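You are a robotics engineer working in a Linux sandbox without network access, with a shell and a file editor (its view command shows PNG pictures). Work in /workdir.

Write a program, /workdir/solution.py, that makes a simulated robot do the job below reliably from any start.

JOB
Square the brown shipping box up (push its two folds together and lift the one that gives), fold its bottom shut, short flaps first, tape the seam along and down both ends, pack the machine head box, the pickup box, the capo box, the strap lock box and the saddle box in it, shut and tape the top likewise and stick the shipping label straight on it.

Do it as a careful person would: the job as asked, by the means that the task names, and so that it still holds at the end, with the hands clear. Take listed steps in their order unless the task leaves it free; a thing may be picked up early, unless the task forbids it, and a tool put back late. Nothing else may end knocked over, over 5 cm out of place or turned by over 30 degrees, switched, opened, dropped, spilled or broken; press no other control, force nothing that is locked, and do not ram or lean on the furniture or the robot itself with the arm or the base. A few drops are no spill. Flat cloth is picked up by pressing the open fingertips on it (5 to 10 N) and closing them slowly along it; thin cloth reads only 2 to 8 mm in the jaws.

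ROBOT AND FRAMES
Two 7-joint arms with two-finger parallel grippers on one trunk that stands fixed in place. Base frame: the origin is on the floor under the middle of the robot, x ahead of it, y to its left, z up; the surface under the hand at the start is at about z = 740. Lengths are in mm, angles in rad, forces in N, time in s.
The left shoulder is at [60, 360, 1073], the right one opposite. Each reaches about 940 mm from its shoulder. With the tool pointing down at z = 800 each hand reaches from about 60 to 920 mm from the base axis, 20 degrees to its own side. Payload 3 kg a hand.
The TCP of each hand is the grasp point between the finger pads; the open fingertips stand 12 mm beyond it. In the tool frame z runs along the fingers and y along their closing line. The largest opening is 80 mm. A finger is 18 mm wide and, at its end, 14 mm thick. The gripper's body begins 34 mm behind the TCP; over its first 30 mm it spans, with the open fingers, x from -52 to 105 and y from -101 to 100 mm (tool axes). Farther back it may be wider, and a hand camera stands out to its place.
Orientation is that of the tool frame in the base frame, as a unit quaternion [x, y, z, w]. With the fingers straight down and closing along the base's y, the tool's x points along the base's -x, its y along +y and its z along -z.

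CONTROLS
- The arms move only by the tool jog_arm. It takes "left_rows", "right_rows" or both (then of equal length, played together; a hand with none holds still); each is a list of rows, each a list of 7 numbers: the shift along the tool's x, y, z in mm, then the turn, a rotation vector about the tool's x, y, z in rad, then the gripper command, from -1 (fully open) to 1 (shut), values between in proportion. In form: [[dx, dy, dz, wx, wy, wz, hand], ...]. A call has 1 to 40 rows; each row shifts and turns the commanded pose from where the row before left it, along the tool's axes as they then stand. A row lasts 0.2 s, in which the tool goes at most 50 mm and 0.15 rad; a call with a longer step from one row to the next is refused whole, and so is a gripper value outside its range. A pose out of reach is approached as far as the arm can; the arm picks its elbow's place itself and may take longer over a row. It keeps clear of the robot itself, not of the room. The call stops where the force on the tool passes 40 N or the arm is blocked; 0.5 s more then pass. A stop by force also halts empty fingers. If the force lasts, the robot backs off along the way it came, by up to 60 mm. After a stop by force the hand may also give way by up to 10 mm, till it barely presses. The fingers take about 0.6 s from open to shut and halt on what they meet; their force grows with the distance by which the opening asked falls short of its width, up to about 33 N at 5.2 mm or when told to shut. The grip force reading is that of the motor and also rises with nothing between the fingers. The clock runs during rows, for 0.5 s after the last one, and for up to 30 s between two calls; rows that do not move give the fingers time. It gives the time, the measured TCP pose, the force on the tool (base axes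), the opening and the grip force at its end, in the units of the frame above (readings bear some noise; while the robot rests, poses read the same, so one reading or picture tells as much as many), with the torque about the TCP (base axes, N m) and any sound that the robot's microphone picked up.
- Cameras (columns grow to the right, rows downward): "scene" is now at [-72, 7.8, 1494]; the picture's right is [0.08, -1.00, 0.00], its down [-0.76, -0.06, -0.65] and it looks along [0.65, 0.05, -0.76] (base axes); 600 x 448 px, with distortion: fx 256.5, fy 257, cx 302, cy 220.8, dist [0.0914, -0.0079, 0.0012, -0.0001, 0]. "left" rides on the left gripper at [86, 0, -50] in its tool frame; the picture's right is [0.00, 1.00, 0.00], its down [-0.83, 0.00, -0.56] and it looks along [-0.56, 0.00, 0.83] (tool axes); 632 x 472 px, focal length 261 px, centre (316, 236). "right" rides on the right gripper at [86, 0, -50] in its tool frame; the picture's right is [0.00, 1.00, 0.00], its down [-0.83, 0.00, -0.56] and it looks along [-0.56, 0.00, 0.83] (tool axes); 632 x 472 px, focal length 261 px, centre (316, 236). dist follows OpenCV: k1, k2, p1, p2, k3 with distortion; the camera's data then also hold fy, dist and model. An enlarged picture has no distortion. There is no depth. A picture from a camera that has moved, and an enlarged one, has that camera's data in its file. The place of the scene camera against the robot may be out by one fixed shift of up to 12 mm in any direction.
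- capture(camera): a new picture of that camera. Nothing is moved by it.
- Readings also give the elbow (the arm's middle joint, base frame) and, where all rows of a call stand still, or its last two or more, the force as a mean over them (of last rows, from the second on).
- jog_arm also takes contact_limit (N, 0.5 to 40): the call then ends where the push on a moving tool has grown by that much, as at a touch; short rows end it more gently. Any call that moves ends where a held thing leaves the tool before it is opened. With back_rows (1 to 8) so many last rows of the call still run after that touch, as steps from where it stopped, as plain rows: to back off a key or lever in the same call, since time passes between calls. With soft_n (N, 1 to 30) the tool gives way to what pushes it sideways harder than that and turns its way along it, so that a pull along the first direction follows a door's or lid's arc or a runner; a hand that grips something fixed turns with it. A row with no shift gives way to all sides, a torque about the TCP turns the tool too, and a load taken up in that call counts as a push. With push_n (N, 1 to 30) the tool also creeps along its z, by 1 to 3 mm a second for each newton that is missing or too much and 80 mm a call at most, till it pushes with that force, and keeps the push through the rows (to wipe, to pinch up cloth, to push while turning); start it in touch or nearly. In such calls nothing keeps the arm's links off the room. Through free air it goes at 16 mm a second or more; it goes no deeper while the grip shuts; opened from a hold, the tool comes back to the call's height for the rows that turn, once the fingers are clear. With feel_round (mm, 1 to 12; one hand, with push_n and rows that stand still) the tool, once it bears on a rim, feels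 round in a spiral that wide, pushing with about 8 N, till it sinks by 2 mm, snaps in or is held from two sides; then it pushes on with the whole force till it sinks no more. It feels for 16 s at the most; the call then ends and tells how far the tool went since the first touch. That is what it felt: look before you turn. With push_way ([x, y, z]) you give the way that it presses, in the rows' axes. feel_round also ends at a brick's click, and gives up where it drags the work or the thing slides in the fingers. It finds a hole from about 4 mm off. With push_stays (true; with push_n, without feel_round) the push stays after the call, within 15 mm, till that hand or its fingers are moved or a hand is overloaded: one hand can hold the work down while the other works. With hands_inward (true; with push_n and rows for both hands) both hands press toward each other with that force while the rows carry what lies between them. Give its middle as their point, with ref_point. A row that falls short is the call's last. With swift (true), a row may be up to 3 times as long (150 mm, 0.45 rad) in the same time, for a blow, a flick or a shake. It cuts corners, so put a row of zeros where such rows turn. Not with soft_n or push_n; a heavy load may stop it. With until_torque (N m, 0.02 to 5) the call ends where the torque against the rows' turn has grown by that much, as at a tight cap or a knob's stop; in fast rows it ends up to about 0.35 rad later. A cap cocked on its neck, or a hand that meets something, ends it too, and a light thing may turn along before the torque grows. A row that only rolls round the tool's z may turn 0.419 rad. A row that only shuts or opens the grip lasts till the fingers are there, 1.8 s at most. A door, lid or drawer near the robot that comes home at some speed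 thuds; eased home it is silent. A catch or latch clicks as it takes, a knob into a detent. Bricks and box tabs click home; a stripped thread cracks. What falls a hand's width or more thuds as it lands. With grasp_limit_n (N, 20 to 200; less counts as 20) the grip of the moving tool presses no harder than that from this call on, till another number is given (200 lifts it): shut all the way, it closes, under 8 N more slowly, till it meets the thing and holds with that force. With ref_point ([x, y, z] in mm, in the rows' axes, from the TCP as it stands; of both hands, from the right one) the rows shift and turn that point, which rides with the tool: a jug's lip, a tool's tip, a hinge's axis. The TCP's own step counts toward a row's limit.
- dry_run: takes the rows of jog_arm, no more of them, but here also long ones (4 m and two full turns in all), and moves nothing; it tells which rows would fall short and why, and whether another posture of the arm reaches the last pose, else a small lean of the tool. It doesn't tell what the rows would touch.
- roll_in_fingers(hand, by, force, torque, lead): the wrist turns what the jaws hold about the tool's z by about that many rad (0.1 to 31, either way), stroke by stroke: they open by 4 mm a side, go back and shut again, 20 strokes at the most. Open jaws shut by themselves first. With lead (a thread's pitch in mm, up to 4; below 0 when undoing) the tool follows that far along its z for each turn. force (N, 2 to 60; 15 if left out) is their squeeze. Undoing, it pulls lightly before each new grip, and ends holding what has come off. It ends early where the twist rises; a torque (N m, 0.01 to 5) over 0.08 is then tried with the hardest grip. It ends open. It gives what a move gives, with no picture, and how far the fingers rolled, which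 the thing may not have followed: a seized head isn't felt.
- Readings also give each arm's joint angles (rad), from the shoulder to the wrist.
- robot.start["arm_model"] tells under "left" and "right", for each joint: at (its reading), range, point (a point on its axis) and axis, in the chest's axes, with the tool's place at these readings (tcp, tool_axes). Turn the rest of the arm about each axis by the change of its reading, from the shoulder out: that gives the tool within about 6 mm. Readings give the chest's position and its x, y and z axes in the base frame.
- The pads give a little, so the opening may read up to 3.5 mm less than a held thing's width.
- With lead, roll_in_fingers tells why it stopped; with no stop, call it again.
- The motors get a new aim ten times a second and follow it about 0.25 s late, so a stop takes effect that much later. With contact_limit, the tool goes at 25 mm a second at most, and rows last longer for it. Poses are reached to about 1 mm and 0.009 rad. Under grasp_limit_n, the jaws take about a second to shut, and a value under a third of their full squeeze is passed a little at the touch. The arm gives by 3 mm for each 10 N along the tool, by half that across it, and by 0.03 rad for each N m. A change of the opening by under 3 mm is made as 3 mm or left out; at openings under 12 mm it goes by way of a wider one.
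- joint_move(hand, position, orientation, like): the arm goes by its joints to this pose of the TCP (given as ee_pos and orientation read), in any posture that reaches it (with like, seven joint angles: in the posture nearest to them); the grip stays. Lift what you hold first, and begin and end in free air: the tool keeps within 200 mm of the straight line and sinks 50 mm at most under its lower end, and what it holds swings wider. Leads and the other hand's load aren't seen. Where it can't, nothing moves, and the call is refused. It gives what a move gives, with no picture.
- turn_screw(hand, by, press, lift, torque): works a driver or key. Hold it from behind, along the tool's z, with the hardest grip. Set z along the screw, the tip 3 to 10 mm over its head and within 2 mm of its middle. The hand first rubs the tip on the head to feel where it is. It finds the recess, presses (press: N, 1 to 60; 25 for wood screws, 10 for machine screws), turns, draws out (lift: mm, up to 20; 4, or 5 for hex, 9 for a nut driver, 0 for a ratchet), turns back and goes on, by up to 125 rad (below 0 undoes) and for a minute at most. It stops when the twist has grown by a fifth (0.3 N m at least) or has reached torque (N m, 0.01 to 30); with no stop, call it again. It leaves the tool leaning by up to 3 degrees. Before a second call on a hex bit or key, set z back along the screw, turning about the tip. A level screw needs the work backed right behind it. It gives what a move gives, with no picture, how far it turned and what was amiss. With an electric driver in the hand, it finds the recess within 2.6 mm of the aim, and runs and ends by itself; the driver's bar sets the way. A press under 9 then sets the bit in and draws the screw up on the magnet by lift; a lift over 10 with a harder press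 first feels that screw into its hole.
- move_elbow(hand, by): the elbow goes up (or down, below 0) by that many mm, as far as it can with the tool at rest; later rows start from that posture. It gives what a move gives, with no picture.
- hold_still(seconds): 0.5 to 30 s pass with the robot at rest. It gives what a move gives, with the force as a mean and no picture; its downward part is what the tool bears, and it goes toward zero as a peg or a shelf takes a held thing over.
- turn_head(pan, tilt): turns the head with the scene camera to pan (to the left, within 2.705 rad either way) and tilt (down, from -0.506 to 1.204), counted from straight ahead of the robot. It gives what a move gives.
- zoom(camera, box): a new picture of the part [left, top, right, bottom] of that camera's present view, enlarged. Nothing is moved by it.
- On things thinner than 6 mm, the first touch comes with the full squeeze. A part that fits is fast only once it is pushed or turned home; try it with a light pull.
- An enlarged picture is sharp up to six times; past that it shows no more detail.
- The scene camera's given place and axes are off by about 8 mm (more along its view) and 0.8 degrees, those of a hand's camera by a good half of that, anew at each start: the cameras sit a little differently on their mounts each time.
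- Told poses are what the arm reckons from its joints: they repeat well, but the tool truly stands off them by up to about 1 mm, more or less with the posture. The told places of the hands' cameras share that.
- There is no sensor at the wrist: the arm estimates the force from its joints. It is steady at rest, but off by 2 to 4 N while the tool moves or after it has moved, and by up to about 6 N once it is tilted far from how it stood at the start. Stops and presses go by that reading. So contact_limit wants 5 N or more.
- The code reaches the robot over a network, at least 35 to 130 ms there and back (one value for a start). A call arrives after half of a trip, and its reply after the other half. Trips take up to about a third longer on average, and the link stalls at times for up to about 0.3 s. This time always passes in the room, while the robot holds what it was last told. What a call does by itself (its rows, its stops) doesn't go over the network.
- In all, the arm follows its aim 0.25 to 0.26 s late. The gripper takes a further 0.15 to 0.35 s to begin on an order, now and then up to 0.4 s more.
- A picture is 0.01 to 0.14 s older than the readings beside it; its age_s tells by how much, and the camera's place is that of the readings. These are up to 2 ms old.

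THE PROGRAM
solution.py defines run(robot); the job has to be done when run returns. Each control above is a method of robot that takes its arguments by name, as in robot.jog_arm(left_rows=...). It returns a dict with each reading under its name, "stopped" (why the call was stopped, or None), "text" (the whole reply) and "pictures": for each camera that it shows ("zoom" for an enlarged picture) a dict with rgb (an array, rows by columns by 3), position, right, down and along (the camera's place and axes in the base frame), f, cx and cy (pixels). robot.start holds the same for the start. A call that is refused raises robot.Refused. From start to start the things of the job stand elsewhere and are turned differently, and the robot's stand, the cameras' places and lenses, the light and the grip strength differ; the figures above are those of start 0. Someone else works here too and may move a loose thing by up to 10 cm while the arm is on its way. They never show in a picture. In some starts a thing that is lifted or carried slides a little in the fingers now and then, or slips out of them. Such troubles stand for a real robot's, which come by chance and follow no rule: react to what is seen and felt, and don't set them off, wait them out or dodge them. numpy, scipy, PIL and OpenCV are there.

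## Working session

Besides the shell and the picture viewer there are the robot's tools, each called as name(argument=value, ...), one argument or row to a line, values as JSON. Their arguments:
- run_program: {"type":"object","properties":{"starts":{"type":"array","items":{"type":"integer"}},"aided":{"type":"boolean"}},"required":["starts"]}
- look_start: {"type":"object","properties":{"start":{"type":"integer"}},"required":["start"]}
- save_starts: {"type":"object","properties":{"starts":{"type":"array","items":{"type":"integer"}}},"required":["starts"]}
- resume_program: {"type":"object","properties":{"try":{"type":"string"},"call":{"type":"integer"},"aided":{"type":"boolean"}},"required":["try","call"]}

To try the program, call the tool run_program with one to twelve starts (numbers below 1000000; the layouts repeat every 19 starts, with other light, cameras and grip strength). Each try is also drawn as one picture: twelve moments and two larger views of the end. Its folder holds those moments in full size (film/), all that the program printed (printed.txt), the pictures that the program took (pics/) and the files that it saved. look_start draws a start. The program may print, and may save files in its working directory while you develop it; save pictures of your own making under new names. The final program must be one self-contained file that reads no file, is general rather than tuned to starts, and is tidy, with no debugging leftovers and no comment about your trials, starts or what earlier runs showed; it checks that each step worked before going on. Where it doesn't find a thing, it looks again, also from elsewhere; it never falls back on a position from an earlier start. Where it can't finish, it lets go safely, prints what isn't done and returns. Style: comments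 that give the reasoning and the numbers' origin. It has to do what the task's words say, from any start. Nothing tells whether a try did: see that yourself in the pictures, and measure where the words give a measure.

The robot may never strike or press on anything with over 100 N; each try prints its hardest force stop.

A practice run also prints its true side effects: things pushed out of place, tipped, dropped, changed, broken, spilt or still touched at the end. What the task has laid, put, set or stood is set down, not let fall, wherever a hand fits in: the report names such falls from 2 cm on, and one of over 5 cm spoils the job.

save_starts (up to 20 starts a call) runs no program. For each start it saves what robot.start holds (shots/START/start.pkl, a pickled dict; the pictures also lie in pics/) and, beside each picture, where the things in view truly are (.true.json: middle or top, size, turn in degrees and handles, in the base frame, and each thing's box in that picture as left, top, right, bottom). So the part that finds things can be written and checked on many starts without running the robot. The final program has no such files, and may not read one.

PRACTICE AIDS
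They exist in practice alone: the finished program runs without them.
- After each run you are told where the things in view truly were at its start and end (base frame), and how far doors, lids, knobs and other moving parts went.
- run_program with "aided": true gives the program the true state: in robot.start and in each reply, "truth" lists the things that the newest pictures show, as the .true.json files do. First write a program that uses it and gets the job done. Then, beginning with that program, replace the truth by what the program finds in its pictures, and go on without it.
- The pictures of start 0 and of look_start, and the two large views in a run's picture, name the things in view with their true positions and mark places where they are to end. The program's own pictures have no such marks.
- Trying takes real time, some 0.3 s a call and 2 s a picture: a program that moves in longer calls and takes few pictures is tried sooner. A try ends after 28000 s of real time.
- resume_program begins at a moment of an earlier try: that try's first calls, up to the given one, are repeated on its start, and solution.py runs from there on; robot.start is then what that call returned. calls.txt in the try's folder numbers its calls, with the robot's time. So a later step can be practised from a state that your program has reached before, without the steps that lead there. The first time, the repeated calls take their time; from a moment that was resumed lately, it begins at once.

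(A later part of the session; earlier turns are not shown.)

run_program(
  starts=[62,73,74,57,58,59,61,64],
  aided=true,
)

```text
start 62: the program ran to its end; ended at 1172 s after 803 calls; force stops 0; side effects: none; picture: runs/096_start62/film.png
truly, at the start (base frame, mm): machine head box middle [466.0, 447.0, 759.0], turned 77.0 degrees; brown shipping box inside top [503.0, 169.0, 829.0], turned -111.0 degrees; pickup box middle [367.0, 376.0, 758.0], turned -101.0 degrees; capo box middle [723.0, 410.0, 754.0], turned -135.0 degrees; strap lock box middle [612.0, 436.0, 755.0], turned -180.0 degrees; saddle box middle [782.0, 246.0, 752.0], turned 165.0 degrees; shipping label middle [750.0, -374.0, 815.0], turned -52.0 degrees; brown shipping box back wall middle [484.0, -7.0, 752.0], turned to 178.0 degrees (shut 90.0, open 0.0); brown shipping box back top flap middle [572.0, -40.0, 752.0], turned to 0.0 degrees (shut 90.0, open 0.0); brown shipping box back bottom flap middle [396.0, 26.0, 752.0], turned to 0.0 degrees (shut 90.0, open 0.0); red tape gun middle [602.0, -175.0, 769.0], turned -2.0 degrees; brown shipping box left bottom flap middle [470.0, 213.0, 749.0], turned to 0.0 degrees (shut 90.0, open 0.0); brown shipping box front top flap middle [633.0, 120.0, 742.0], turned to 0.0 degrees (shut 90.0, open 0.0); brown shipping box left wall middle [555.0, 181.0, 749.0], turned to 2.0 degrees (shut 90.0, open 0.0); brown shipping box front bottom flap middle [456.0, 187.0, 742.0], turned to 0.0 degrees (shut 90.0, open 0.0); brown shipping box left top flap middle [640.0, 149.0, 749.0], turned to 0.0 degrees (shut 90.0, open 0.0)
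truly, at the end (base frame, mm): brown shipping box middle [453.0, -16.0, 792.0], turned 134.0 degrees; machine head box middle [467.0, 121.0, 766.0], turned 46.0 degrees; brown shipping box inside top [516.0, 46.0, 748.0], turned 134.0 degrees; pickup box middle [593.0, 2.0, 765.0], turned -136.0 degrees; capo box middle [506.0, 40.0, 757.0], turned 44.0 degrees; strap lock box middle [508.0, 36.0, 786.0], turned 44.0 degrees; saddle box middle [507.0, 37.0, 814.0], turned -136.0 degrees; shipping label middle [762.0, -365.0, 816.0], turned -52.0 degrees; brown shipping box right top flap middle [465.0, 98.0, 839.0], turned to 89.9 degrees (shut 90.0, open 0.0)
truly, parts that move: brown shipping box back wall turns from 90 (shut) to 0 (open) degrees: 178 at the start, 82.9 to 178 on the way, 90.1 at the end; brown shipping box back top flap turns from 90 (shut) to 0 (open) degrees: 0 at the start, 0 to 90.3 on the way, 90.1 at the end; brown shipping box back bottom flap turns from 90 (shut) to 0 (open) degrees: 0 at the start, -9.6 to 90.3 on the way, 90 at the end; brown shipping box left bottom flap turns from 90 (shut) to 0 (open) degrees: 0 at the start, 0 to 90.5 on the way, 89.7 at the end; brown shipping box front top flap turns from 90 (shut) to 0 (open) degrees: 0 at the start, -0.4 to 90.3 on the way, 90.1 at the end; brown shipping box left wall turns from 90 (shut) to 0 (open) degrees: 2 at the start, 2 to 97.2 on the way, 89.9 at the end; brown shipping box front bottom flap turns from 90 (shut) to 0 (open) degrees: 0 at the start, -0.1 to 90.3 on the way, 90 at the end; brown shipping box left top flap turns from 90 (shut) to 0 (open) degrees: 0 at the start, -0.5 to 90 on the way, 89.8 at the end
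survey benc 702 43 -0.1 (0.94) cart [0.8 0.4] -0.2 (1.00) leaf 884 215 -88.6 (0.98) tape [ 0.4 -1.7] -0.5 (0.81) labe [-0.7 -2.4] -0.3 (0.88) mach [-0.1 -0.1] 0.0 (0.75) pick [-0.2 -0. ] -0.1 (0.77) capo [-0.4  0.4] -0.1 (0.73) stra [-0.6 -0.4] -0.9 (0.95) sadd [0.7 0.4] 0.0 (0.85)
#652 Could not press the label down: the label is not to be seen on the carton.
#700 Could not press the label down: the label is not to be seen on the carton.
#750 Could not press the label down: the label is not to be seen on the carton.
#801 Could not press the label down: the label is not to be seen on the carton.
FAILED step 17

start 73: the program ran to its end; ended at 1058 s after 612 calls; force stops 1, the hardest at 40 N; side effects: none; picture: runs/096_start73/film.png
truly, at the start (base frame, mm): brown shipping box middle [597.0, 217.0, 742.0], turned -63.0 degrees; machine head box middle [630.0, 425.0, 759.0], turned -127.0 degrees; brown shipping box inside top [557.0, 197.0, 829.0], turned -63.0 degrees; pickup box middle [520.0, 476.0, 758.0], turned 89.0 degrees; capo box middle [788.0, 535.0, 754.0], turned 16.0 degrees; strap lock box middle [733.0, 437.0, 755.0], turned 74.0 degrees; saddle box middle [832.0, 309.0, 752.0], turned 115.0 degrees; shipping label middle [894.0, -311.0, 815.0], turned -117.0 degrees; brown shipping box back bottom flap middle [589.0, 22.0, 752.0], turned to 0.0 degrees (shut 90.0, open 0.0); brown shipping box front bottom flap middle [512.0, 175.0, 742.0], turned to 0.0 degrees (shut 90.0, open 0.0); brown shipping box left bottom flap middle [503.0, 203.0, 749.0], turned to 0.0 degrees (shut 90.0, open 0.0); brown shipping box back wall middle [674.0, 64.0, 752.0], turned to 178.0 degrees (shut 90.0, open 0.0); brown shipping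 box left wall middle [583.0, 243.0, 749.0], turned to 2.0 degrees (shut 90.0, open 0.0); brown shipping box left top flap middle [664.0, 284.0, 749.0], turned to 0.0 degrees (shut 90.0, open 0.0); brown shipping box front top flap middle [681.0, 260.0, 742.0], turned to 0.0 degrees (shut 90.0, open 0.0); brown shipping box back top flap middle [758.0, 106.0, 752.0], turned to 0.0 degrees (shut 90.0, open 0.0)
truly, at the end (base frame, mm): brown shipping box middle [511.0, 2.0, 858.0], turned 57.0 degrees; machine head box middle [630.0, 425.0, 759.0], turned -127.0 degrees; pickup box middle [520.0, 476.0, 758.0], turned 89.0 degrees; capo box middle [788.0, 535.0, 754.0], turned 16.0 degrees; strap lock box middle [733.0, 437.0, 755.0], turned 74.0 degrees; saddle box middle [832.0, 309.0, 752.0], turned 115.0 degrees; shipping label middle [894.0, -311.0, 815.0], turned -117.0 degrees; brown shipping box left top flap middle [481.0, 122.0, 976.0], turned to -0.8 degrees (shut 90.0, open 0.0); brown shipping box back top flap middle [528.0, 201.0, 859.0], turned to 0.3 degrees (shut 90.0, open 0.0); brown shipping box left wall middle [557.0, 72.0, 975.0], turned to 87.8 degrees (shut 90.0, open 0.0); brown shipping box front top flap middle [433.0, 55.0, 858.0], turned to 1.4 degrees (shut 90.0, open 0.0)
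truly, parts that move: brown shipping box back bottom flap turns from 90 (shut) to 0 (open) degrees: 0 at the start, -12.7 to 90.3 on the way, 90.2 at the end; brown shipping box front bottom flap turns from 90 (shut) to 0 (open) degrees: 0 at the start, -0.1 to 90.3 on the way, 90.2 at the end; brown shipping box left bottom flap turns from 90 (shut) to 0 (open) degrees: 0 at the start, -0.3 to 90.9 on the way, 89.9 at the end; brown shipping box back wall turns from 90 (shut) to 0 (open) degrees: 178 at the start, 81.5 to 178 on the way, 92.2 at the end; brown shipping box left wall turns from 90 (shut) to 0 (open) degrees: 2 at the start, 2 to 98.5 on the way, 87.8 at the end; brown shipping box left top flap turns from 90 (shut) to 0 (open) degrees: 0 at the start, -1.3 to 0 on the way, -0.8 at the end; brown shipping box front top flap turns from 90 (shut) to 0 (open) degrees: 0 at the start, -0.8 to 1.4 on the way, 1.4 at the end; brown shipping box back top flap turns from 90 (shut) to 0 (open) degrees: 0 at the start, -0.7 to 2.6 on the way, 0.3 at the end
survey benc 852 92 -0.4 (0.95) cart [ 1.2 -0.1] 0.6 (0.99) leaf 1006 223 -85.6 (0.94) tape [ 1.7 -2.1] -0.1 (0.86) labe [2.7 0.8] 0.8 (0.93) mach [ 1.  -1.3] 0.7 (0.67) pick [ 0. -2.] 0.0 (0.83) capo [ 1.8 -1.8] -0.3 (0.87) stra [-0.2 -1.5] 0.7 (0.89) sadd [-0.2 -0.4] 0.9 (0.89)
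#79 Could not open the flat carton: the carton's walls only opened by 13 degrees.
#294 Could not turn it over: stopped in row 3 (right hand): the force on the tool passed its limit at 40 N (the readings are from after the stop); the commanded pose is now the measured one.
#408 Could not turn it over: the carton does not stay in its place.
#508 Could not turn it over: the carton does not stay in its place.
#608 Could not turn it over: the carton does not stay in its place.
FAILED step 7

start 74: the program ran to its end; ended at 1133 s after 686 calls; force stops 0; side effects: none; picture: runs/096_start74/film.png
truly, at the start (base frame, mm): brown shipping box middle [435.0, 171.0, 742.0], turned -90.0 degrees; machine head box middle [517.0, 427.0, 759.0], turned 6.0 degrees; brown shipping box inside top [390.0, 171.0, 829.0], turned -90.0 degrees; pickup box middle [394.0, 384.0, 758.0], turned 89.0 degrees; capo box middle [661.0, 376.0, 754.0], turned -173.0 degrees; strap lock box middle [610.0, 221.0, 755.0], turned 105.0 degrees; saddle box middle [696.0, 219.0, 752.0], turned -55.0 degrees; shipping label middle [580.0, -380.0, 815.0], turned -90.0 degrees; brown shipping box back wall middle [435.0, -1.0, 752.0], turned to 178.0 degrees (shut 90.0, open 0.0); brown shipping box back bottom flap middle [341.0, -1.0, 752.0], turned to 0.0 degrees (shut 90.0, open 0.0); brown shipping box back top flap middle [529.0, -1.0, 752.0], turned to 0.0 degrees (shut 90.0, open 0.0); red tape gun middle [449.0, -216.0, 769.0], turned 2.0 degrees; brown shipping box front bottom flap middle [341.0, 171.0, 742.0], turned to 0.0 degrees (shut 90.0, open 0.0); brown shipping box left wall middle [435.0, 200.0, 749.0], turned to 2.0 degrees (shut 90.0, open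 0.0); brown shipping box left bottom flap middle [345.0, 200.0, 749.0], turned to 0.0 degrees (shut 90.0, open 0.0); brown shipping box front top flap middle [529.0, 171.0, 742.0], turned to 0.0 degrees (shut 90.0, open 0.0)
truly, at the end (base frame, mm): brown shipping box middle [451.0, -18.0, 792.0], turned 133.0 degrees; machine head box middle [441.0, 96.0, 766.0], turned 44.0 degrees; brown shipping box inside top [515.0, 42.0, 748.0], turned 133.0 degrees; pickup box middle [588.0, -3.0, 765.0], turned 42.0 degrees; capo box middle [505.0, 37.0, 757.0], turned 43.0 degrees; strap lock box middle [506.0, 34.0, 786.0], turned -137.0 degrees; saddle box middle [506.0, 34.0, 814.0], turned 43.0 degrees; shipping label middle [494.0, 23.0, 845.0], turned 43.0 degrees; brown shipping box right top flap middle [464.0, 96.0, 839.0], turned to 89.9 degrees (shut 90.0, open 0.0)
truly, parts that move: brown shipping box back wall turns from 90 (shut) to 0 (open) degrees: 178 at the start, 80.8 to 178 on the way, 90.4 at the end; brown shipping box back bottom flap turns from 90 (shut) to 0 (open) degrees: 0 at the start, -9.5 to 90.3 on the way, 90 at the end; brown shipping box back top flap turns from 90 (shut) to 0 (open) degrees: 0 at the start, 0 to 90.3 on the way, 90.2 at the end; brown shipping box front bottom flap turns from 90 (shut) to 0 (open) degrees: 0 at the start, -0.2 to 90.3 on the way, 90 at the end; brown shipping box left wall turns from 90 (shut) to 0 (open) degrees: 2 at the start, 2 to 99.2 on the way, 89.6 at the end; brown shipping box left bottom flap turns from 90 (shut) to 0 (open) degrees: 0 at the start, 0 to 90.8 on the way, 89.7 at the end; brown shipping box front top flap turns from 90 (shut) to 0 (open) degrees: 0 at the start, -0.5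 to 90.3 on the way, 90.2 at the end; brown shipping box left top flap turns from 90 (shut) to 0 (open) degrees: 0 at the start, -0.8 to 90 on the way, 89.9 at the end
survey benc 652 44 -0.0 (0.98) cart [1.1 0.1] 0.0 (1.00) leaf 775 131 -90.2 (0.97) tape [ 0.2 -2.6] -0.0 (0.90) labe [ 0.7 -2.8] 0.1 (0.92) mach [-0.9 -0.3] -0.8 (0.80) pick [0.1 0.4] 0.0 (0.84) capo [-0.4  0.4] -0.7 (0.88) stra [0.9 0.4] -0.0 (0.84) sadd [1.2 0.7] -0.1 (0.79)

start 57: the program ran to its end; ended at 970 s after 634 calls; force stops 0; side effects: none; picture: runs/096_start57/film.png
truly, at the start (base frame, mm): brown shipping box middle [506.0, 141.0, 742.0], turned -83.0 degrees; machine head box middle [596.0, 389.0, 759.0], turned 7.0 degrees; brown shipping box inside top [462.0, 136.0, 829.0], turned -83.0 degrees; pickup box middle [367.0, 341.0, 758.0], turned -40.0 degrees; capo box middle [478.0, 414.0, 754.0], turned -96.0 degrees; strap lock box middle [774.0, 234.0, 755.0], turned -43.0 degrees; saddle box middle [742.0, 114.0, 752.0], turned -127.0 degrees; shipping label middle [761.0, -362.0, 815.0], turned -118.0 degrees; red tape gun middle [565.0, -212.0, 769.0], turned -1.0 degrees; brown shipping box back top flap middle [621.0, -18.0, 752.0], turned to 0.0 degrees (shut 90.0, open 0.0); brown shipping box back wall middle [527.0, -29.0, 752.0], turned to 178.0 degrees (shut 90.0, open 0.0); brown shipping box back bottom flap middle [434.0, -41.0, 752.0], turned to 0.0 degrees (shut 90.0, open 0.0); brown shipping box left top flap middle [592.0, 181.0, 749.0], turned to 0.0 degrees (shut 90.0, open 0.0); brown shipping box front top flap middle [600.0, 153.0, 742.0], turned to 0.0 degrees (shut 90.0, open 0.0); label feeder middle [784.0, -374.0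, 777.0], turned -118.0 degrees; brown shipping box left wall middle [503.0, 170.0, 749.0], turned to 2.0 degrees (shut 90.0, open 0.0)
truly, at the end (base frame, mm): brown shipping box middle [453.0, -20.0, 792.0], turned 134.0 degrees; machine head box middle [439.0, 92.0, 766.0], turned -135.0 degrees; brown shipping box inside top [516.0, 42.0, 748.0], turned 134.0 degrees; capo box middle [505.0, 35.0, 757.0], turned 45.0 degrees; strap lock box middle [507.0, 34.0, 786.0], turned 45.0 degrees; saddle box middle [506.0, 34.0, 814.0], turned 45.0 degrees; shipping label middle [502.0, 15.0, 845.0], turned 44.0 degrees; brown shipping box right top flap middle [464.0, 94.0, 839.0], turned to 89.9 degrees (shut 90.0, open 0.0)
truly, parts that move: brown shipping box back top flap turns from 90 (shut) to 0 (open) degrees: 0 at the start, 0 to 90.3 on the way, 90.2 at the end; brown shipping box back wall turns from 90 (shut) to 0 (open) degrees: 178 at the start, 82.5 to 178 on the way, 90.2 at the end; brown shipping box back bottom flap turns from 90 (shut) to 0 (open) degrees: 0 at the start, -8.8 to 90.3 on the way, 90 at the end; brown shipping box left top flap turns from 90 (shut) to 0 (open) degrees: 0 at the start, -0.9 to 90 on the way, 89.9 at the end; brown shipping box front top flap turns from 90 (shut) to 0 (open) degrees: 0 at the start, -0.4 to 90.3 on the way, 90.2 at the end; brown shipping box left wall turns from 90 (shut) to 0 (open) degrees: 2 at the start, 2 to 97.5 on the way, 89.8 at the end; brown shipping box left bottom flap turns from 90 (shut) to 0 (open) degrees: 0 at the start, 0 to 90.7 on the way, 89.7 at the end; brown shipping box front bottom flap turns from 90 (shut) to 0 (open) degrees: 0 at the start, 0 to 90.3 on the way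, 90 at the end
survey benc 702 43 0.1 (0.95) cart [ 0.2 -0.3] -0.2 (1.00) leaf 857 110 -97.0 (0.97) tape [-1.3 -1.7] -0.2 (0.81) labe [ 1.  -1.9] 0.1 (0.92) mach [-1.9 -1.5] -0.6 (0.81) pick [-0.7  1.8] -0.2 (0.66) capo [-1.2  0.9] 0.2 (0.89) stra [0.7 0.9] -0.0 (0.94) sadd [0.  0.9] 0.0 (0.84)

start 58: the program ran to its end; ended at 1123 s after 678 calls; force stops 0; side effects: none; picture: runs/096_start58/film.png
truly, at the start (base frame, mm): brown shipping box middle [463.0, 150.0, 742.0], turned -107.0 degrees; machine head box middle [661.0, 320.0, 759.0], turned 85.0 degrees; brown shipping box inside top [421.0, 163.0, 829.0], turned -107.0 degrees; pickup box middle [325.0, 373.0, 758.0], turned -93.0 degrees; capo box middle [446.0, 464.0, 754.0], turned 168.0 degrees; strap lock box middle [560.0, 340.0, 755.0], turned 90.0 degrees; saddle box middle [460.0, 362.0, 752.0], turned 95.0 degrees; shipping label middle [696.0, -353.0, 815.0], turned -79.0 degrees; brown shipping box back top flap middle [505.0, -42.0, 752.0], turned to 0.0 degrees (shut 90.0, open 0.0); brown shipping box left bottom flap middle [385.0, 204.0, 749.0], turned to 0.0 degrees (shut 90.0, open 0.0); brown shipping box back wall middle [414.0, -15.0, 752.0], turned to 178.0 degrees (shut 90.0, open 0.0); brown shipping box front top flap middle [554.0, 123.0, 742.0], turned to 0.0 degrees (shut 90.0, open 0.0); brown shipping box left top flap middle [558.0, 152.0, 749.0], turned to 0.0 degrees (shut 90.0, open 0.0); brown shipping box left wall middle [472.0, 178.0, 749.0], turned to 2.0 degrees (shut 90.0, open 0.0); brown shipping box front bottom flap middle [373.0, 177.0, 742.0], turned to 0.0 degrees (shut 90.0, open 0.0); brown shipping box back bottom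 flap middle [324.0, 12.0, 752.0], turned to 0.0 degrees (shut 90.0, open 0.0)
truly, at the end (base frame, mm): brown shipping box middle [446.0, -13.0, 792.0], turned 135.0 degrees; machine head box middle [441.0, 102.0, 766.0], turned -140.0 degrees; brown shipping box inside top [508.0, 48.0, 748.0], turned 135.0 degrees; pickup box middle [552.0, -31.0, 765.0], turned 44.0 degrees; capo box middle [498.0, 43.0, 757.0], turned -136.0 degrees; strap lock box middle [500.0, 41.0, 786.0], turned -135.0 degrees; saddle box middle [500.0, 41.0, 814.0], turned -135.0 degrees; shipping label middle [484.0, 31.0, 845.0], turned 45.0 degrees; brown shipping box right top flap middle [457.0, 101.0, 839.0], turned to 89.9 degrees (shut 90.0, open 0.0)
truly, parts that move: brown shipping box back top flap turns from 90 (shut) to 0 (open) degrees: 0 at the start, 0 to 90.3 on the way, 90.2 at the end; brown shipping box left bottom flap turns from 90 (shut) to 0 (open) degrees: 0 at the start, 0 to 90.8 on the way, 89.7 at the end; brown shipping box back wall turns from 90 (shut) to 0 (open) degrees: 178 at the start, 82.4 to 178 on the way, 90.4 at the end; brown shipping box front top flap turns from 90 (shut) to 0 (open) degrees: 0 at the start, -0.8 to 90.3 on the way, 90.2 at the end; brown shipping box left top flap turns from 90 (shut) to 0 (open) degrees: 0 at the start, -0.9 to 90 on the way, 89.9 at the end; brown shipping box left wall turns from 90 (shut) to 0 (open) degrees: 2 at the start, 2 to 97.6 on the way, 89.6 at the end; brown shipping box front bottom flap turns from 90 (shut) to 0 (open) degrees: 0 at the start, -0.2 to 90.3 on the way, 90 at the end; brown shipping box back bottom flap turns from 90 (shut) to 0 (open) degrees: 0 at the start, -9.1 to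 90.3 on the way, 90 at the end
survey benc 652 44 -0.1 (0.94) cart [ 1.1 -0.3] -0.3 (1.00) leaf 775 213 -107.3 (0.89) tape [ 0.5 -2.1] 0.2 (0.89) labe [ 1.5 -2.3] 0.7 (0.93) mach [-0.2 -0.2] 0.5 (0.78) pick [-0.4  0.1] 0.5 (0.77) capo [0.1 0.2] -0.2 (0.92) stra [0.5 0.7] 0.1 (0.90) sadd [0.  0.6] -0.2 (0.89)

start 59: the program ran to its end; ended at 1025 s after 613 calls; force stops 0; side effects: none; picture: runs/096_start59/film.png
truly, at the start (base frame, mm): brown shipping box middle [459.0, 257.0, 742.0], turned -100.0 degrees; machine head box middle [453.0, 470.0, 759.0], turned -93.0 degrees; brown shipping box inside top [415.0, 265.0, 829.0], turned -100.0 degrees; pickup box middle [362.0, 564.0, 758.0], turned 108.0 degrees; capo box middle [572.0, 526.0, 754.0], turned 76.0 degrees; strap lock box middle [672.0, 427.0, 755.0], turned -145.0 degrees; saddle box middle [748.0, 289.0, 752.0], turned -82.0 degrees; shipping label middle [744.0, -273.0, 815.0], turned -112.0 degrees; brown shipping box back top flap middle [521.0, 71.0, 752.0], turned to 0.0 degrees (shut 90.0, open 0.0); brown shipping box back wall middle [428.0, 88.0, 752.0], turned to 178.0 degrees (shut 90.0, open 0.0); brown shipping box back bottom flap middle [335.0, 105.0, 752.0], turned to 0.0 degrees (shut 90.0, open 0.0); red tape gun middle [512.0, -154.0, 769.0], turned -5.0 degrees; brown shipping box left bottom flap middle [375.0, 302.0, 749.0], turned to 0.0 degrees (shut 90.0, open 0.0); brown shipping box front top flap middle [551.0, 240.0, 742.0], turned to 0.0 degrees (shut 90.0, open 0.0); brown shipping box left wall middle [464.0, 286.0, 749.0], turned to 2.0 degrees (shut 90.0, open 0.0); brown shipping box left top flap middle [553.0, 269.0, 749.0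], turned to 0.0 degrees (shut 90.0, open 0.0)
truly, at the end (base frame, mm): brown shipping box middle [447.0, -17.0, 792.0], turned 134.0 degrees; machine head box middle [440.0, 96.0, 766.0], turned 39.0 degrees; pickup box middle [553.0, -37.0, 765.0], turned -137.0 degrees; capo box middle [499.0, 36.0, 757.0], turned -136.0 degrees; strap lock box middle [499.0, 31.0, 786.0], turned 44.0 degrees; saddle box middle [501.0, 33.0, 814.0], turned 44.0 degrees; shipping label middle [491.0, 16.0, 845.0], turned 44.0 degrees; brown shipping box right top flap middle [459.0, 97.0, 839.0], turned to 89.9 degrees (shut 90.0, open 0.0)
truly, parts that move: brown shipping box back top flap turns from 90 (shut) to 0 (open) degrees: 0 at the start, -0.2 to 90.3 on the way, 90.2 at the end; brown shipping box back wall turns from 90 (shut) to 0 (open) degrees: 178 at the start, 81.1 to 178 on the way, 90.1 at the end; brown shipping box back bottom flap turns from 90 (shut) to 0 (open) degrees: 0 at the start, -8.8 to 90.3 on the way, 90 at the end; brown shipping box left bottom flap turns from 90 (shut) to 0 (open) degrees: 0 at the start, 0 to 91.1 on the way, 89.7 at the end; brown shipping box front top flap turns from 90 (shut) to 0 (open) degrees: 0 at the start, -0.7 to 90.3 on the way, 90.2 at the end; brown shipping box left wall turns from 90 (shut) to 0 (open) degrees: 2 at the start, 2 to 98.9 on the way, 89.9 at the end; brown shipping box left top flap turns from 90 (shut) to 0 (open) degrees: 0 at the start, -0.3 to 90 on the way, 89.9 at the end; brown shipping box front bottom flap turns from 90 (shut) to 0 (open) degrees: 0 at the start, -0.2 to 90.3 on the way, 90 at the end
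survey benc 703 141 -0.3 (0.93) cart [-0.4  0.1] 0.6 (1.00) leaf 856 213 -89.7 (0.98) tape [ 0.7 -1.2] -0.1 (0.85) labe [1.5 0.7] 0.7 (0.93) mach [-1.5 -1.8] 0.1 (0.78) pick [-1.8 -2.4] 0.6 (0.78) capo [-1.1 -1.9] -0.0 (0.72) stra [ 0.2 -2.6] 0.3 (0.80) sadd [-2.3 -0.5] 0.5 (0.81)

start 61: the program ran to its end; ended at 1152 s after 715 calls; force stops 0; side effects: none; picture: runs/096_start61/film.png
truly, at the start (base frame, mm): brown shipping box middle [535.0, 171.0, 742.0], turned -90.0 degrees; machine head box middle [512.0, 434.0, 759.0], turned 79.0 degrees; brown shipping box inside top [490.0, 171.0, 829.0], turned -90.0 degrees; pickup box middle [399.0, 355.0, 758.0], turned 1.0 degrees; capo box middle [590.0, 375.0, 754.0], turned -92.0 degrees; strap lock box middle [669.0, 386.0, 755.0], turned -107.0 degrees; saddle box middle [809.0, 172.0, 752.0], turned -24.0 degrees; shipping label middle [680.0, -380.0, 815.0], turned -90.0 degrees; brown shipping box back bottom flap middle [441.0, -1.0, 752.0], turned to 0.0 degrees (shut 90.0, open 0.0); brown shipping box back wall middle [535.0, -1.0, 752.0], turned to 178.0 degrees (shut 90.0, open 0.0); red tape gun middle [548.0, -216.0, 769.0], turned 2.0 degrees; brown shipping box back top flap middle [629.0, -1.0, 752.0], turned to 0.0 degrees (shut 90.0, open 0.0); brown shipping box left bottom flap middle [445.0, 200.0, 749.0], turned to 0.0 degrees (shut 90.0, open 0.0); brown shipping box front bottom flap middle [441.0, 171.0, 742.0], turned to 0.0 degrees (shut 90.0, open 0.0); brown shipping box left wall middle [535.0, 200.0, 749.0], turned to 2.0 degrees (shut 90.0, open 0.0); brown shipping box front top flap middle [629.0, 171.0, 742.0], turned to 0.0 degrees (shut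 90.0, open 0.0)
truly, at the end (base frame, mm): brown shipping box middle [452.0, -16.0, 792.0], turned 134.0 degrees; machine head box middle [462.0, 120.0, 766.0], turned 45.0 degrees; brown shipping box inside top [514.0, 45.0, 748.0], turned 134.0 degrees; pickup box middle [555.0, -32.0, 765.0], turned -136.0 degrees; capo box middle [505.0, 39.0, 757.0], turned 45.0 degrees; strap lock box middle [507.0, 37.0, 786.0], turned 44.0 degrees; saddle box middle [506.0, 35.0, 814.0], turned 44.0 degrees; shipping label middle [497.0, 23.0, 845.0], turned 44.0 degrees; brown shipping box right top flap middle [463.0, 98.0, 839.0], turned to 89.9 degrees (shut 90.0, open 0.0)
truly, parts that move: brown shipping box back bottom flap turns from 90 (shut) to 0 (open) degrees: 0 at the start, -9.6 to 90.3 on the way, 90 at the end; brown shipping box back wall turns from 90 (shut) to 0 (open) degrees: 178 at the start, 83 to 178 on the way, 90.2 at the end; brown shipping box back top flap turns from 90 (shut) to 0 (open) degrees: 0 at the start, 0 to 90.3 on the way, 90.2 at the end; brown shipping box left bottom flap turns from 90 (shut) to 0 (open) degrees: 0 at the start, -0.1 to 90.7 on the way, 89.7 at the end; brown shipping box front bottom flap turns from 90 (shut) to 0 (open) degrees: 0 at the start, -0.2 to 90.3 on the way, 90 at the end; brown shipping box left wall turns from 90 (shut) to 0 (open) degrees: 2 at the start, 2 to 97 on the way, 89.8 at the end; brown shipping box front top flap turns from 90 (shut) to 0 (open) degrees: 0 at the start, -0.6 to 90.3 on the way, 90.2 at the end; brown shipping box left top flap turns from 90 (shut) to 0 (open) degrees: 0 at the start, -0.9 to 90 on the way, 89.9 at the end
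survey benc 752 42 -0.1 (0.97) cart [-0.3 -0.4] 0.1 (1.00) leaf 876 129 -90.2 (0.97) tape [-1.  -1.1] 0.0 (0.89) labe [ 0.6 -1.3] 0.1 (0.90) mach [-1.3 -0.7] -0.1 (0.76) pick [ 1.  -1.8] -0.7 (0.70) capo [-1.1 -0.1] -0.2 (0.77) stra [-0.9 -0.3] -0.2 (0.78) sadd [-0.6  0.7] -1.2 (0.76)
#222 Could not tape its bottom: stopped in row 4 (right hand): the held thing left the tool; the commanded pose is now the measured one.
#416 Could not pack the pickup box: stopped (left hand): the held thing left the tool; the commanded pose is now the measured one.

start 64: the program ran to its end; ended at 992 s after 636 calls; force stops 0; side effects: none; picture: runs/096_start64/film.png
truly, at the start (base frame, mm): brown shipping box middle [535.0, 171.0, 742.0], turned -90.0 degrees; machine head box middle [717.0, 415.0, 759.0], turned 73.0 degrees; brown shipping box inside top [490.0, 171.0, 829.0], turned -90.0 degrees; pickup box middle [402.0, 385.0, 758.0], turned 135.0 degrees; capo box middle [596.0, 448.0, 754.0], turned -57.0 degrees; strap lock box middle [803.0, 151.0, 755.0], turned 128.0 degrees; saddle box middle [788.0, -21.0, 752.0], turned -13.0 degrees; shipping label middle [680.0, -380.0, 815.0], turned -90.0 degrees; brown shipping box back bottom flap middle [441.0, -1.0, 752.0], turned to 0.0 degrees (shut 90.0, open 0.0); brown shipping box back wall middle [535.0, -1.0, 752.0], turned to 178.0 degrees (shut 90.0, open 0.0); red tape gun middle [549.0, -216.0, 769.0], turned 2.0 degrees; brown shipping box back top flap middle [629.0, -1.0, 752.0], turned to 0.0 degrees (shut 90.0, open 0.0); brown shipping box left bottom flap middle [445.0, 200.0, 749.0], turned to 0.0 degrees (shut 90.0, open 0.0); brown shipping box left wall middle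 [535.0, 200.0, 749.0], turned to 2.0 degrees (shut 90.0, open 0.0); brown shipping box front bottom flap middle [441.0, 171.0, 742.0], turned to 0.0 degrees (shut 90.0, open 0.0); brown shipping box left top flap middle [625.0, 200.0, 749.0], turned to 0.0 degrees (shut 90.0, open 0.0)
truly, at the end (base frame, mm): brown shipping box middle [449.0, -16.0, 792.0], turned 134.0 degrees; machine head box middle [434.0, 95.0, 766.0], turned -136.0 degrees; pickup box middle [586.0, -1.0, 765.0], turned 43.0 degrees; capo box middle [501.0, 36.0, 757.0], turned 43.0 degrees; strap lock box middle [503.0, 35.0, 786.0], turned -137.0 degrees; saddle box middle [504.0, 36.0, 814.0], turned 44.0 degrees; shipping label middle [496.0, 22.0, 845.0], turned 44.0 degrees; brown shipping box right top flap middle [462.0, 98.0, 839.0], turned to 89.9 degrees (shut 90.0, open 0.0)
truly, parts that move: brown shipping box back bottom flap turns from 90 (shut) to 0 (open) degrees: 0 at the start, -8.6 to 90.3 on the way, 90 at the end; brown shipping box back wall turns from 90 (shut) to 0 (open) degrees: 178 at the start, 83 to 178 on the way, 90.1 at the end; brown shipping box back top flap turns from 90 (shut) to 0 (open) degrees: 0 at the start, -0.1 to 90.3 on the way, 90.2 at the end; brown shipping box left bottom flap turns from 90 (shut) to 0 (open) degrees: 0 at the start, 0 to 90.6 on the way, 89.7 at the end; brown shipping box left wall turns from 90 (shut) to 0 (open) degrees: 2 at the start, 2 to 97 on the way, 89.9 at the end; brown shipping box front bottom flap turns from 90 (shut) to 0 (open) degrees: 0 at the start, -0.1 to 90.3 on the way, 90 at the end; brown shipping box left top flap turns from 90 (shut) to 0 (open) degrees: 0 at the start, -1 to 90 on the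 way, 89.9 at the end; brown shipping box front top flap turns from 90 (shut) to 0 (open) degrees: 0 at the start, -0.5 to 90.3 on the way, 90.2 at the end
survey benc 752 43 0.1 (0.97) cart [ 0.1 -0.3] -0.1 (1.00) leaf 876 130 -90.0 (0.98) tape [-0.9 -1.6] -0.1 (0.91) labe [-0.7 -1.8] -0.0 (0.91) mach [-0.6  0.7] 0.0 (0.84) pick [-1.1  1.1] 0.6 (0.72) capo [-0.8  0.8] 0.4 (0.86) stra [ 0.6 -0.2] -0.6 (0.91) sadd [ 0.1 -0.3] -0.2 (0.76)
```

```bash
cd /workdir && sed -n 120,200p dev/truth.py | cut -c1-260; grep -n "== step" runs/096_start62/trace.txt | tail -4; awk '/== step 16/,/== step 17/' runs/096_start62/trace.txt | cut -c1-230
```

```text
_move = Rig.move; TRACE = [True]; PEEK = [False]
def peek(g, tag=''):
    TRUTH.clear(); g.robot.capture(camera='scene'); print('      peek #%d' % g.robot.n, tag, tline())
def traced(g, paths, *a, **k):
    try: return _move(g, paths, *a, **k)
    finally:
        if TRACE[0]:
            fr = sys._getframe(1); tag = fr.f_code.co_name
            while fr.f_code.co_name in ('grip', 'take', 'press', 'go', 'along_wall', 'ready', '<genexpr>'): fr = fr.f_back
            r = g.reply; src = SOURCE[fr.f_lineno - 1].strip().replace('rig.', '')[:34]
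            print('  %4.0f #%d %-34s' % (r['clock'], g.robot.n, src), ' | '.join('%s F%s d%s T%.2f w%.1f' % (h[0], g.force(h), g.pose(h)[0] - g.aim[h][0], np.array(r.get(h + '_torque', [0, 0, 0])) @ JOB.things[CARTON][0][1][:, 1] if CARTON in JOB.things else 0
            if PEEK[0] and tag not in ('press', 'grip'): peek(g)
Rig.move = traced
_select = Rig.select
def told(g, plans, *a, **k):
    r = _select(g, plans, *a, **k)
    if sys._getframe(1).f_code.co_name == 'ready': print('   plan', r[1], '%.1f' % r[0])
    return r
Rig.select = told
SOURCE = open('solution.py').read().split('\n') if os.path.exists('solution.py') else []
def state(job):
    g = job.rig
    return plain(dict(n=g.robot.n, things=dict(job.things), wall=g.room.wall, front=g.room.front, aim=g.aim, jaws=g.jaws, load={h: g.planner.arms[h].load for h in HANDS}, layout=LAYOUT,
                      job={k: v for k, v in job.__dict__.items() if k not in ('rig', 'sight', 'things', 'room')}, sight={k: v for k, v in job.sight.__dict__.items() if k not in ('rig', 'things', 'job')},
                      start={k: v for k, v in g.robot.start.items() if k != 'truth'}, reply={k: v for k, v in g.reply.items() if k not in ('pictures', 'truth')}))
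def say(*a): sys.__stdout__.write(' '.join(map(str, a)) + '\n'); print(*a)
def make(robot):
    global LAYOUT, JOB
    sys.stdout = open('trace.txt', 'w', buffering=1)
    spy = Spy(robot); first = 0
    if FROM:
        st = rich(pickle.load(open(run_dir(FROM[0]) + '/step_%02d.pkl' % FROM[1], 'rb'))); first = FROM[1]; LAYOUT = st['layout']
        spy.start = st['start']; spy.n = st['n']
    else: LAYOUT = which_layout(robot.start)
    JOB = job = Job(spy); g = job.rig
    if FROM:
        job.things.update(st['things']); g.room.wall, g.room.front, g.aim, g.jaws, g.reply = st['wall'], st['front'], st['aim'], st['jaws'], st['reply']
        for h in HANDS: g.planner.arms[h].load = st['load'][h]; g.planner.arms[h].opening = g.opening(h)
        job.__dict__.update(st['job']); job.sight.__dict__.update(st['sight'])
        if job.gun_place is None: job.gun_place = job.where(TAPE_GUN)
        print('resumed at clock', robot.start.get('clock'), 'saved', g.reply['clock'])
    return job, first
def before(job, i): pass
_print = print
def run(robot):
    global print
    job, first = make(robot); t0 = time.time()
    def print(*a):
        _print(*a)
        if isinstance(a[0], str) and a[0].startswith(('Could not', 'The label')): sys.__stdout__.write('#%d %s\n' % (job.rig.robot.n, a[0][:200]))
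    for i, step in enumerate(job.steps()):
        if i < first or i in SKIP: continue
        pickle.dump(state(job), open('step_%02d.pkl' % i, 'wb'))
        if i > UNTIL: break
        print('== step %d at call %d, clock %.0f, real %.0f: %s' % (i, job.rig.robot.n, job.rig.reply['clock'], time.time() - t0, step[0])); before(job, i)
        if not job.do(*step): say('FAILED step', i); break
    peek(job.rig, 'end')
257:== step 14 at call 470, clock 718, real 1416: fold its top shut
280:== step 15 at call 503, clock 784, real 1552: tape its top
332:== step 16 at call 572, clock 908, real 1820: lay the label on it
351:== step 17 at call 602, clock 964, real 1889: press the label down
== step 16 at call 572, clock 908, real 1820: lay the label on it
   plan (1,) 1.5
   920 #578 key = self.ready({key: within(befo r F[1.4 1.9 1.1] d[0.3 0.2 0. ] T0.12 w39.9
   look #581 label slr share 0.90 of 3247 moved [ 1.9 -1.4] 0.6  ERR [0.3 0.1] -0.3  3s
   923 #582 move(chain([over, under]), step=20 r F[0.5 0.7 1.3] d[-0.5  0.1 -1. ] T0.01 w39.9
   925 #583 move(lift, step=4, jaws={"right":  r F[0.4 1.  1.6] d[ 0.   0.3 -0.1] T0.07 w19.9
   926 #584 move(pinch, step=4, jaws={"right": r F[0.2 0.9 1.4] d[ 0.3 -0.   0.2] T0.12 w11.9
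   928 #585 grip({"right": 0})                 r F[0.1 1.  1.3] d[ 0.3 -0.   0.3] T0.10 w0.0
   934 #586 move(peel, step=5)                 r F[ 2.8  1.8 -2.1] d[ 0.3  0.2 -0.3] T0.15 w0.0
   look #587 label s share 0.64 of 1129 moved [0.5 1.6] -0.0  ERR [14.8 -1.8] -0.3  1s
   plan (1, 45) 0.4
   945 #593 key = self.ready({key: within(befo l F[ 0.9 -1.1  1.7] d[-0.1 -0.4  0.4] T0.29 w49.7
   look #596 carton slr share 0.83 of 2402 moved [-0.6  0.5] -0.0  ERR [-0.2 -0.7] -0.0 BOX [453.0, -16.0, 792.0] y134.0 t90 btf:90.2 fbf:90 ftf:90.2 ltf:90 lw:89.9 rbf:89.7 rtf:90 rw:89.9 3s
   948 #597 move(chain([over, near]), step=15) l F[ 0.7 -1.   2.4] d[ 0.  -0.2  0.5] T0.35 w49.7 | r F[ 0.2 -0.9  2.2] d[ 0.4  0.1 -0.4] T0.11 w0.0
   954 #598 move(laid, step=4, turn=0.05)      r F[ 1.2 -0.2  1.9] d[ 0.2 -0.3 -0.2] T0.13 w0.0
   957 #599 move(pin, step=15, last=GENTLY)    l F[ 3.2 -0.7  5.9] d[ 0.5 -0.2  1.8] T0.44 w49.7
   959 #600 grip({"right": 20})                l F[ 2.8 -0.6  6.1] d[ 0.5 -0.2  1.8] T0.43 w49.7 | r F[ 1.1 -0.1  1.4] d[ 0.4  0.  -0.2] T0.18 w19.9
   963 #601 move(leave, step=6)                l F[ 2.5 -0.4  6.6] d[ 0.5 -0.2  1.8] T0.46 w49.7 | r F[ 1.1 -0.7  1.5] d[-0.1  0.9 -0.6] T0.17 w19.9
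   964 #602 move(away, step=20)                l F[1.1 0.  0.3] d[ 0.3 -0.   0.5] T0.20 w49.7
== step 17 at call 602, clock 964, real 1889: press the label down
```

```bash
cd /workdir && grep -n "== step" runs/096_start73/trace.txt; awk '/== step 2/,/== step 3/' runs/096_start73/trace.txt | cut -c1-230;  awk '/== step 6/,0' runs/096_start73/trace.txt | cut -c1-230 | grep -n "" | sed -n '45,85p'
```

```text
1:== step 0 at call 0, clock 0, real 0: find the things
17:== step 1 at call 39, clock 48, real 98: make room
28:== step 2 at call 55, clock 96, real 493: open the flat carton
46:== step 3 at call 107, clock 216, real 734: stand it bottom up
57:== step 4 at call 135, clock 248, real 788: set it square
68:== step 5 at call 158, clock 278, real 848: fold its bottom shut
91:== step 6 at call 196, clock 345, real 969: tape its bottom
139:== step 7 at call 264, clock 467, real 1205: turn it over
== step 2 at call 55, clock 96, real 493: open the flat carton
   plan (0,) 0.6
   124 #68 key = self.ready({key: within(befo l F[-0.7  0.4  2.5] d[-0.5 -0.4  0. ] T-0.06 w40.0 | r F[ 0.6  1.7 -0.3] d[-0.8 -0.3  0.6] T0.03 w9.9
   look #71 carton slr share 0.96 of 2051 moved [-1.9  0.1] 0.0  ERR [ 3.1 -0.3] 0.6 BOX [597.0, 217.0, 742.0] y-63.0 t0 lw:2 rw:2 2s
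   126 #72 move(chain([over, near]))          l F[-0.9  1.2  2. ] d[ 0.4 -0.6  0.5] T-0.19 w40.0 | r F[ 1.6 -1.3  0.4] d[ 0.  -0.8  0.5] T0.42 w9.9
   129 #73 move(down, contact_limit=12)       l F[0.7 0.5 3.9] d[-0.4  0.2  0. ] T-0.05 w40.0 | r F[ 0.  -1.7 -1.2] d[-0.2 -0.9 -0.3] T0.34 w9.9
   139 #75 move(push)                         l F[-0.2 -1.5  3.1] d[0.2 0.5 0.1] T0.06 w40.0 | r F[-0.2  1.7 -0.4] d[-0.2 -0.1 -0.7] T0.06 w9.9
   144 #76 move(away)                         l F[ 0.3 -0.7  3.9] d[-0.8  0.3 -0.5] T-0.01 w40.0 | r F[-0.5  1.5 -2. ] d[-0.1 -0.2 -0.2] T0.12 w9.9
   look #79 carton slr share 0.87 of 2994 moved [28.9  2. ] -0.0 [13.4] ERR [-0.3 -0.3] 0.6 BOX [610.0, 195.0, 742.0] y-63.0 t0 lw:13 rw:13 3s
Could not open the flat carton: the carton's walls only opened by 13 degrees.
   plan (0,) 0.9
   look #99 carton slr share 0.92 of 2692 moved [0.1 0.1] -0.0  ERR [-0.5 -0.4] 0.7 BOX [610.0, 195.0, 742.0] y-63.0 t0 lw:13 rw:13 3s
   199 #100 move(chain([over, near]))          l F[-1.5 -0.8  3.2] d[ 0.3 -0.1  0.2] T0.01 w40.0 | r F[ 1.  -0.4 -1.3] d[-0.2 -0.1  0.4] T0.25 w9.9
   201 #101 move(down, contact_limit=12)       l F[-0.9  0.3  3.1] d[ 0.2 -0.3  0.4] T-0.15 w40.0 | r F[-0.3 -1.  -0.7] d[-0.6 -0.1 -0.2] T0.35 w9.9
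   NOTE #103 jog_arm ['the left forearm leant on something, up to 7 N']
   212 #103 move(push)                         l F[-2.8  3.3  1.3] d[-0.3  1.4 -0.6] T-0.34 w40.0 | r F[ 1.4 -1.5  2.8] d[ 0.4 -0.2  2.3] T-0.02 w9.9
   216 #104 move(away)                         l F[-1.5  0.   1.8] d[-0.8  0.9 -0.6] T-0.11 w40.0 | r F[ 0.9 -0.1 -0.8] d[-0.7  0.2 -0.7] T0.22 w9.9
   look #107 carton slr share 0.95 of 2652 moved [7.2 1.4] -0.3 [30.6] ERR [-0.1  0.7] 0.9 BOX [615.0, 189.0, 742.0] y-63.0 t0 bbf:1.6 lw:30.3 rw:30.3 2s
== step 3 at call 107, clock 216, real 734: stand it bottom up
45:   464 #260 move(down, step=GENTLY)            r F[-0.1  1.9 -2.6] d[-0.3  0.7  1.1] T0.27 w22.1
46:   466 #261 grip({"right": 50})                r F[0.8 0.9 2.4] d[0.  0.6 1.6] T0.23 w49.9
47:   467 #262 move(away, step=25)                l F[-3.5  0.8  3.8] d[ 0.5 -0.  -0.1] T-0.29 w80.0 | r F[ 0.5 -0.7 -0.7] d[-0.9  0.7  0.1] T0.42 w49.9
48:   look #264 carton sl share 0.85 of 2330 moved [-2.   2.9] 0.3 [92.  88.3] ERR [ 4.8 -2.3] -0.2 BOX [542.0, -8.0, 877.0] y-57.0 t90 bbf:90.3 btf:2.2 fbf:90.2 lbf:90 rbf:90 rw:89.9 2s
49:== step 7 at call 264, clock 467, real 1205: turn it over
50:   plan (22.832759980579198,) 0.7
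51:   492 #284 key = self.ready({key: within(befo r F[ 0.2  0.2 -1.5] d[ 0.1 -0.1  0.1] T0.09 w80.0
52:   look #287 carton slr share 0.94 of 2224 moved [ 2.8 -3.2] -0.0  ERR [2. 1.] -0.1 BOX [542.0, -8.0, 877.0] y-57.0 t90 bbf:90.3 btf:2.2 fbf:90.2 lbf:90 lw:89.9 rbf:90 rw:89.9 3s
53:   495 #288 move(chain([over, near]), step=20) l F[-1.4  1.7  4.6] d[ 0.2 -0.8  0.9] T-0.24 w80.0 | r F[-0.5  1.3 -2.7] d[ 0.4 -0.5 -0.3] T0.07 w80.0
54:   498 #289 move(align, step=4)                l F[-2.9  0.7  2.7] d[-0.1 -0.2 -0.4] T-0.34 w80.0 | r F[-0.6  1.4 -1.4] d[-0.2  0.2 -0.3] T0.09 w80.0
55:   499 #290 move(level, step=10)               l F[-2.6  0.   4.3] d[ 0.1  0.5 -0.3] T-0.15 w80.0 | r F[ 0.6  0.9 -2.8] d[-0.5 -0.6  0.1] T0.28 w80.0
56:   500 #291 move(clamp, step=4)                l F[ 4.  10.4  3.6] d[ 2.7  5.2 -0.4] T-0.11 w80.0 | r F[-5.4 -5.5  1.6] d[-1.7 -4.2  0.2] T0.08 w80.0
57:   511 #293 move(turned, step=20, turn=0.1)    l F[ 3.4 10.8 10. ] d[3.5 5.7 3. ] T-0.28 w80.0 | r F[-4.5 -3.9  1.4] d[-2.4 -3.1  0.7] T0.25 w80.0
58:   NOTE #294 jog_arm ['stopped in row 3 (right hand): the force on the tool passed its limit at 40 N (the readings are from after the stop); the commanded pose is now the measured one']
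59:   512 #294 move(down, step=5)                 l F[-1.2  2.6  4.2] d[0. 0. 0.] T-0.10 w80.0 | r F[ 0.4  2.1 -3.2] d[0. 0. 0.] T0.36 w80.0
60:Could not turn it over: stopped in row 3 (right hand): the force on the tool passed its limit at 40 N (the readings are from after the stop); the commanded pose is now the measured one.
61:   515 #296 self.grip({hand: min(80, self.open l F[-2.9  3.5  4. ] d[-0.1  0.7 -1.2] T-0.17 w80.0 | r F[ 0.6  2.5 -3.6] d[ 0.1 -0.1  0. ] T0.31 w80.0
62:   516 #297 self.move({hand: [shifted(self.aim l F[-1.6  2.8  4.3] d[-0.2  0.5 -1.2] T-0.11 w80.0 | r F[ 0.6  2.1 -1.6] d[ 0.7 -0.2  0.5] T0.16 w80.0
63:   517 #298 self.move({hand: [shifted(self.aim l F[-4.3  2.8  4. ] d[-0.2  0.4 -1.3] T-0.14 w80.0 | r F[-0.8  1.4 -1.9] d[ 0.1 -0.   0.6] T0.15 w80.0
64:   518 #299 self.move({hand: [shifted(self.aim l F[-2.4  2.3  4.2] d[-0.1  0.4 -1.2] T-0.08 w80.0 | r F[-0.1  2.6 -2.4] d[0.1 0.1 0.4] T0.20 w80.0
65:   520 #300 self.move({hand: [shifted(self.aim r F[ 1.   1.6 -2.6] d[ 0.4 -0.   0.2] T0.31 w80.0
66:   521 #301 self.grip({hand: min(80, self.open l F[-0.9  1.   4. ] d[-0.1  0.4 -1.2] T-0.07 w80.0
67:   522 #302 self.move({hand: [shifted(self.aim l F[-3.4  0.7  3.2] d[-1.  -0.7 -0.6] T-0.15 w80.0
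68:   plan (22.859979840351883,) 0.7
69:   look #329 carton UNSEEN ['scene', 'left', 'right']
70:   look #337 carton UNSEEN ['scene']
71:   look #338 carton UNSEEN ['scene']
72:   look #339 carton s share 0.50 of 1356 moved [-13.2  -3.9] -5.2  ERR [  78.7 -128.3] 89.0 BOX [511.0, 2.0, 858.0] y57.0 t88 lw:87.8 3s
73:   plan (34.85997984035188,) -0.0
74:   look #347 carton UNSEEN ['scene', 'left', 'right']
75:   look #353 carton UNSEEN ['scene']
76:   look #354 carton UNSEEN ['scene']
77:   look #355 carton UNSEEN ['scene']
78:   plan (0, 25) 1.5
79:   look #359 carton UNSEEN ['left']
80:   look #360 carton l share 0.64 of 363 moved [-12.2 -15.6] 40.5  ERR [-81.5 -92. ] -86.5 BOX [511.0, 2.0, 858.0] y57.0 t88 bbf:90.2 fbf:90.2 lbf:89.9 lw:87.8 3s
81:   plan (18.859979840351883,) 0.4
82:   look #370 carton UNSEEN ['scene', 'left', 'right']
83:   look #377 carton UNSEEN ['scene']
84:   look #378 carton UNSEEN ['scene']
85:   look #379 carton UNSEEN ['scene']
```

```bash
cd /workdir && python3 dev/looks.py 096_62:581:slr 096_62:587:s 096_62:596:slr; cp /tmp/m.png /tmp/m1.png; sed -n 1,60p dev/looks.py | cut -c1-220; ls runs/096_start73/film runs/096_start73/pics | head -40
```

```text
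"""looks.py run_start:call[:cams] ...: montage of the pictures recorded at those looks"""
import sys, glob, pickle, cv2, numpy as np
tiles = []
for a in sys.argv[1:]:
    run, c, *cams = a.split(':')
    d = pickle.load(open(glob.glob('/workdir/runs/%s/look_%04d.pkl' % (run.replace('_', '_start'), int(c)))[0], 'rb'))
    for v in d['views']:
        if cams and v['camera'][0] not in cams[0]: continue
        t = np.zeros((472, 632, 3), np.uint8); im = cv2.imdecode(np.frombuffer(v['rgb'], np.uint8), 1)[:, :, ::-1]; t[:im.shape[0], :im.shape[1]] = im[:472, :632]
        cv2.putText(t, a + v['camera'][0], (5, 20), 0, 0.6, (0, 0, 255), 2); tiles.append(t)
n = 3 if len(tiles) > 4 else min(2, len(tiles))
while len(tiles) % n: tiles.append(tiles[0] * 0)
cv2.imwrite('/tmp/m.png', np.vstack([np.hstack(tiles[i:i + n]) for i in range(0, len(tiles), n)]))
runs/096_start73/film:
00_0s.png
01_25s.png
02_91s.png
03_126s.png
04_189s.png
05_265s.png
06_334s.png
07_474s.png
08_592s.png
09_736s.png
10_1017s.png
11_1058s.png

runs/096_start73/pics:
000_left.json
000_left.png
000_right.json
000_right.png
000_scene.json
000_scene.png
005_zoom.json
005_zoom.png
006_zoom.json
006_zoom.png
007_zoom.json
007_zoom.png
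008_zoom.json
008_zoom.png
009_zoom.json
009_zoom.png
010_zoom.json
010_zoom.png
011_zoom.json
011_zoom.png
012_zoom.json
012_zoom.png
014_zoom.json
014_zoom.png
015_zoom.json
```

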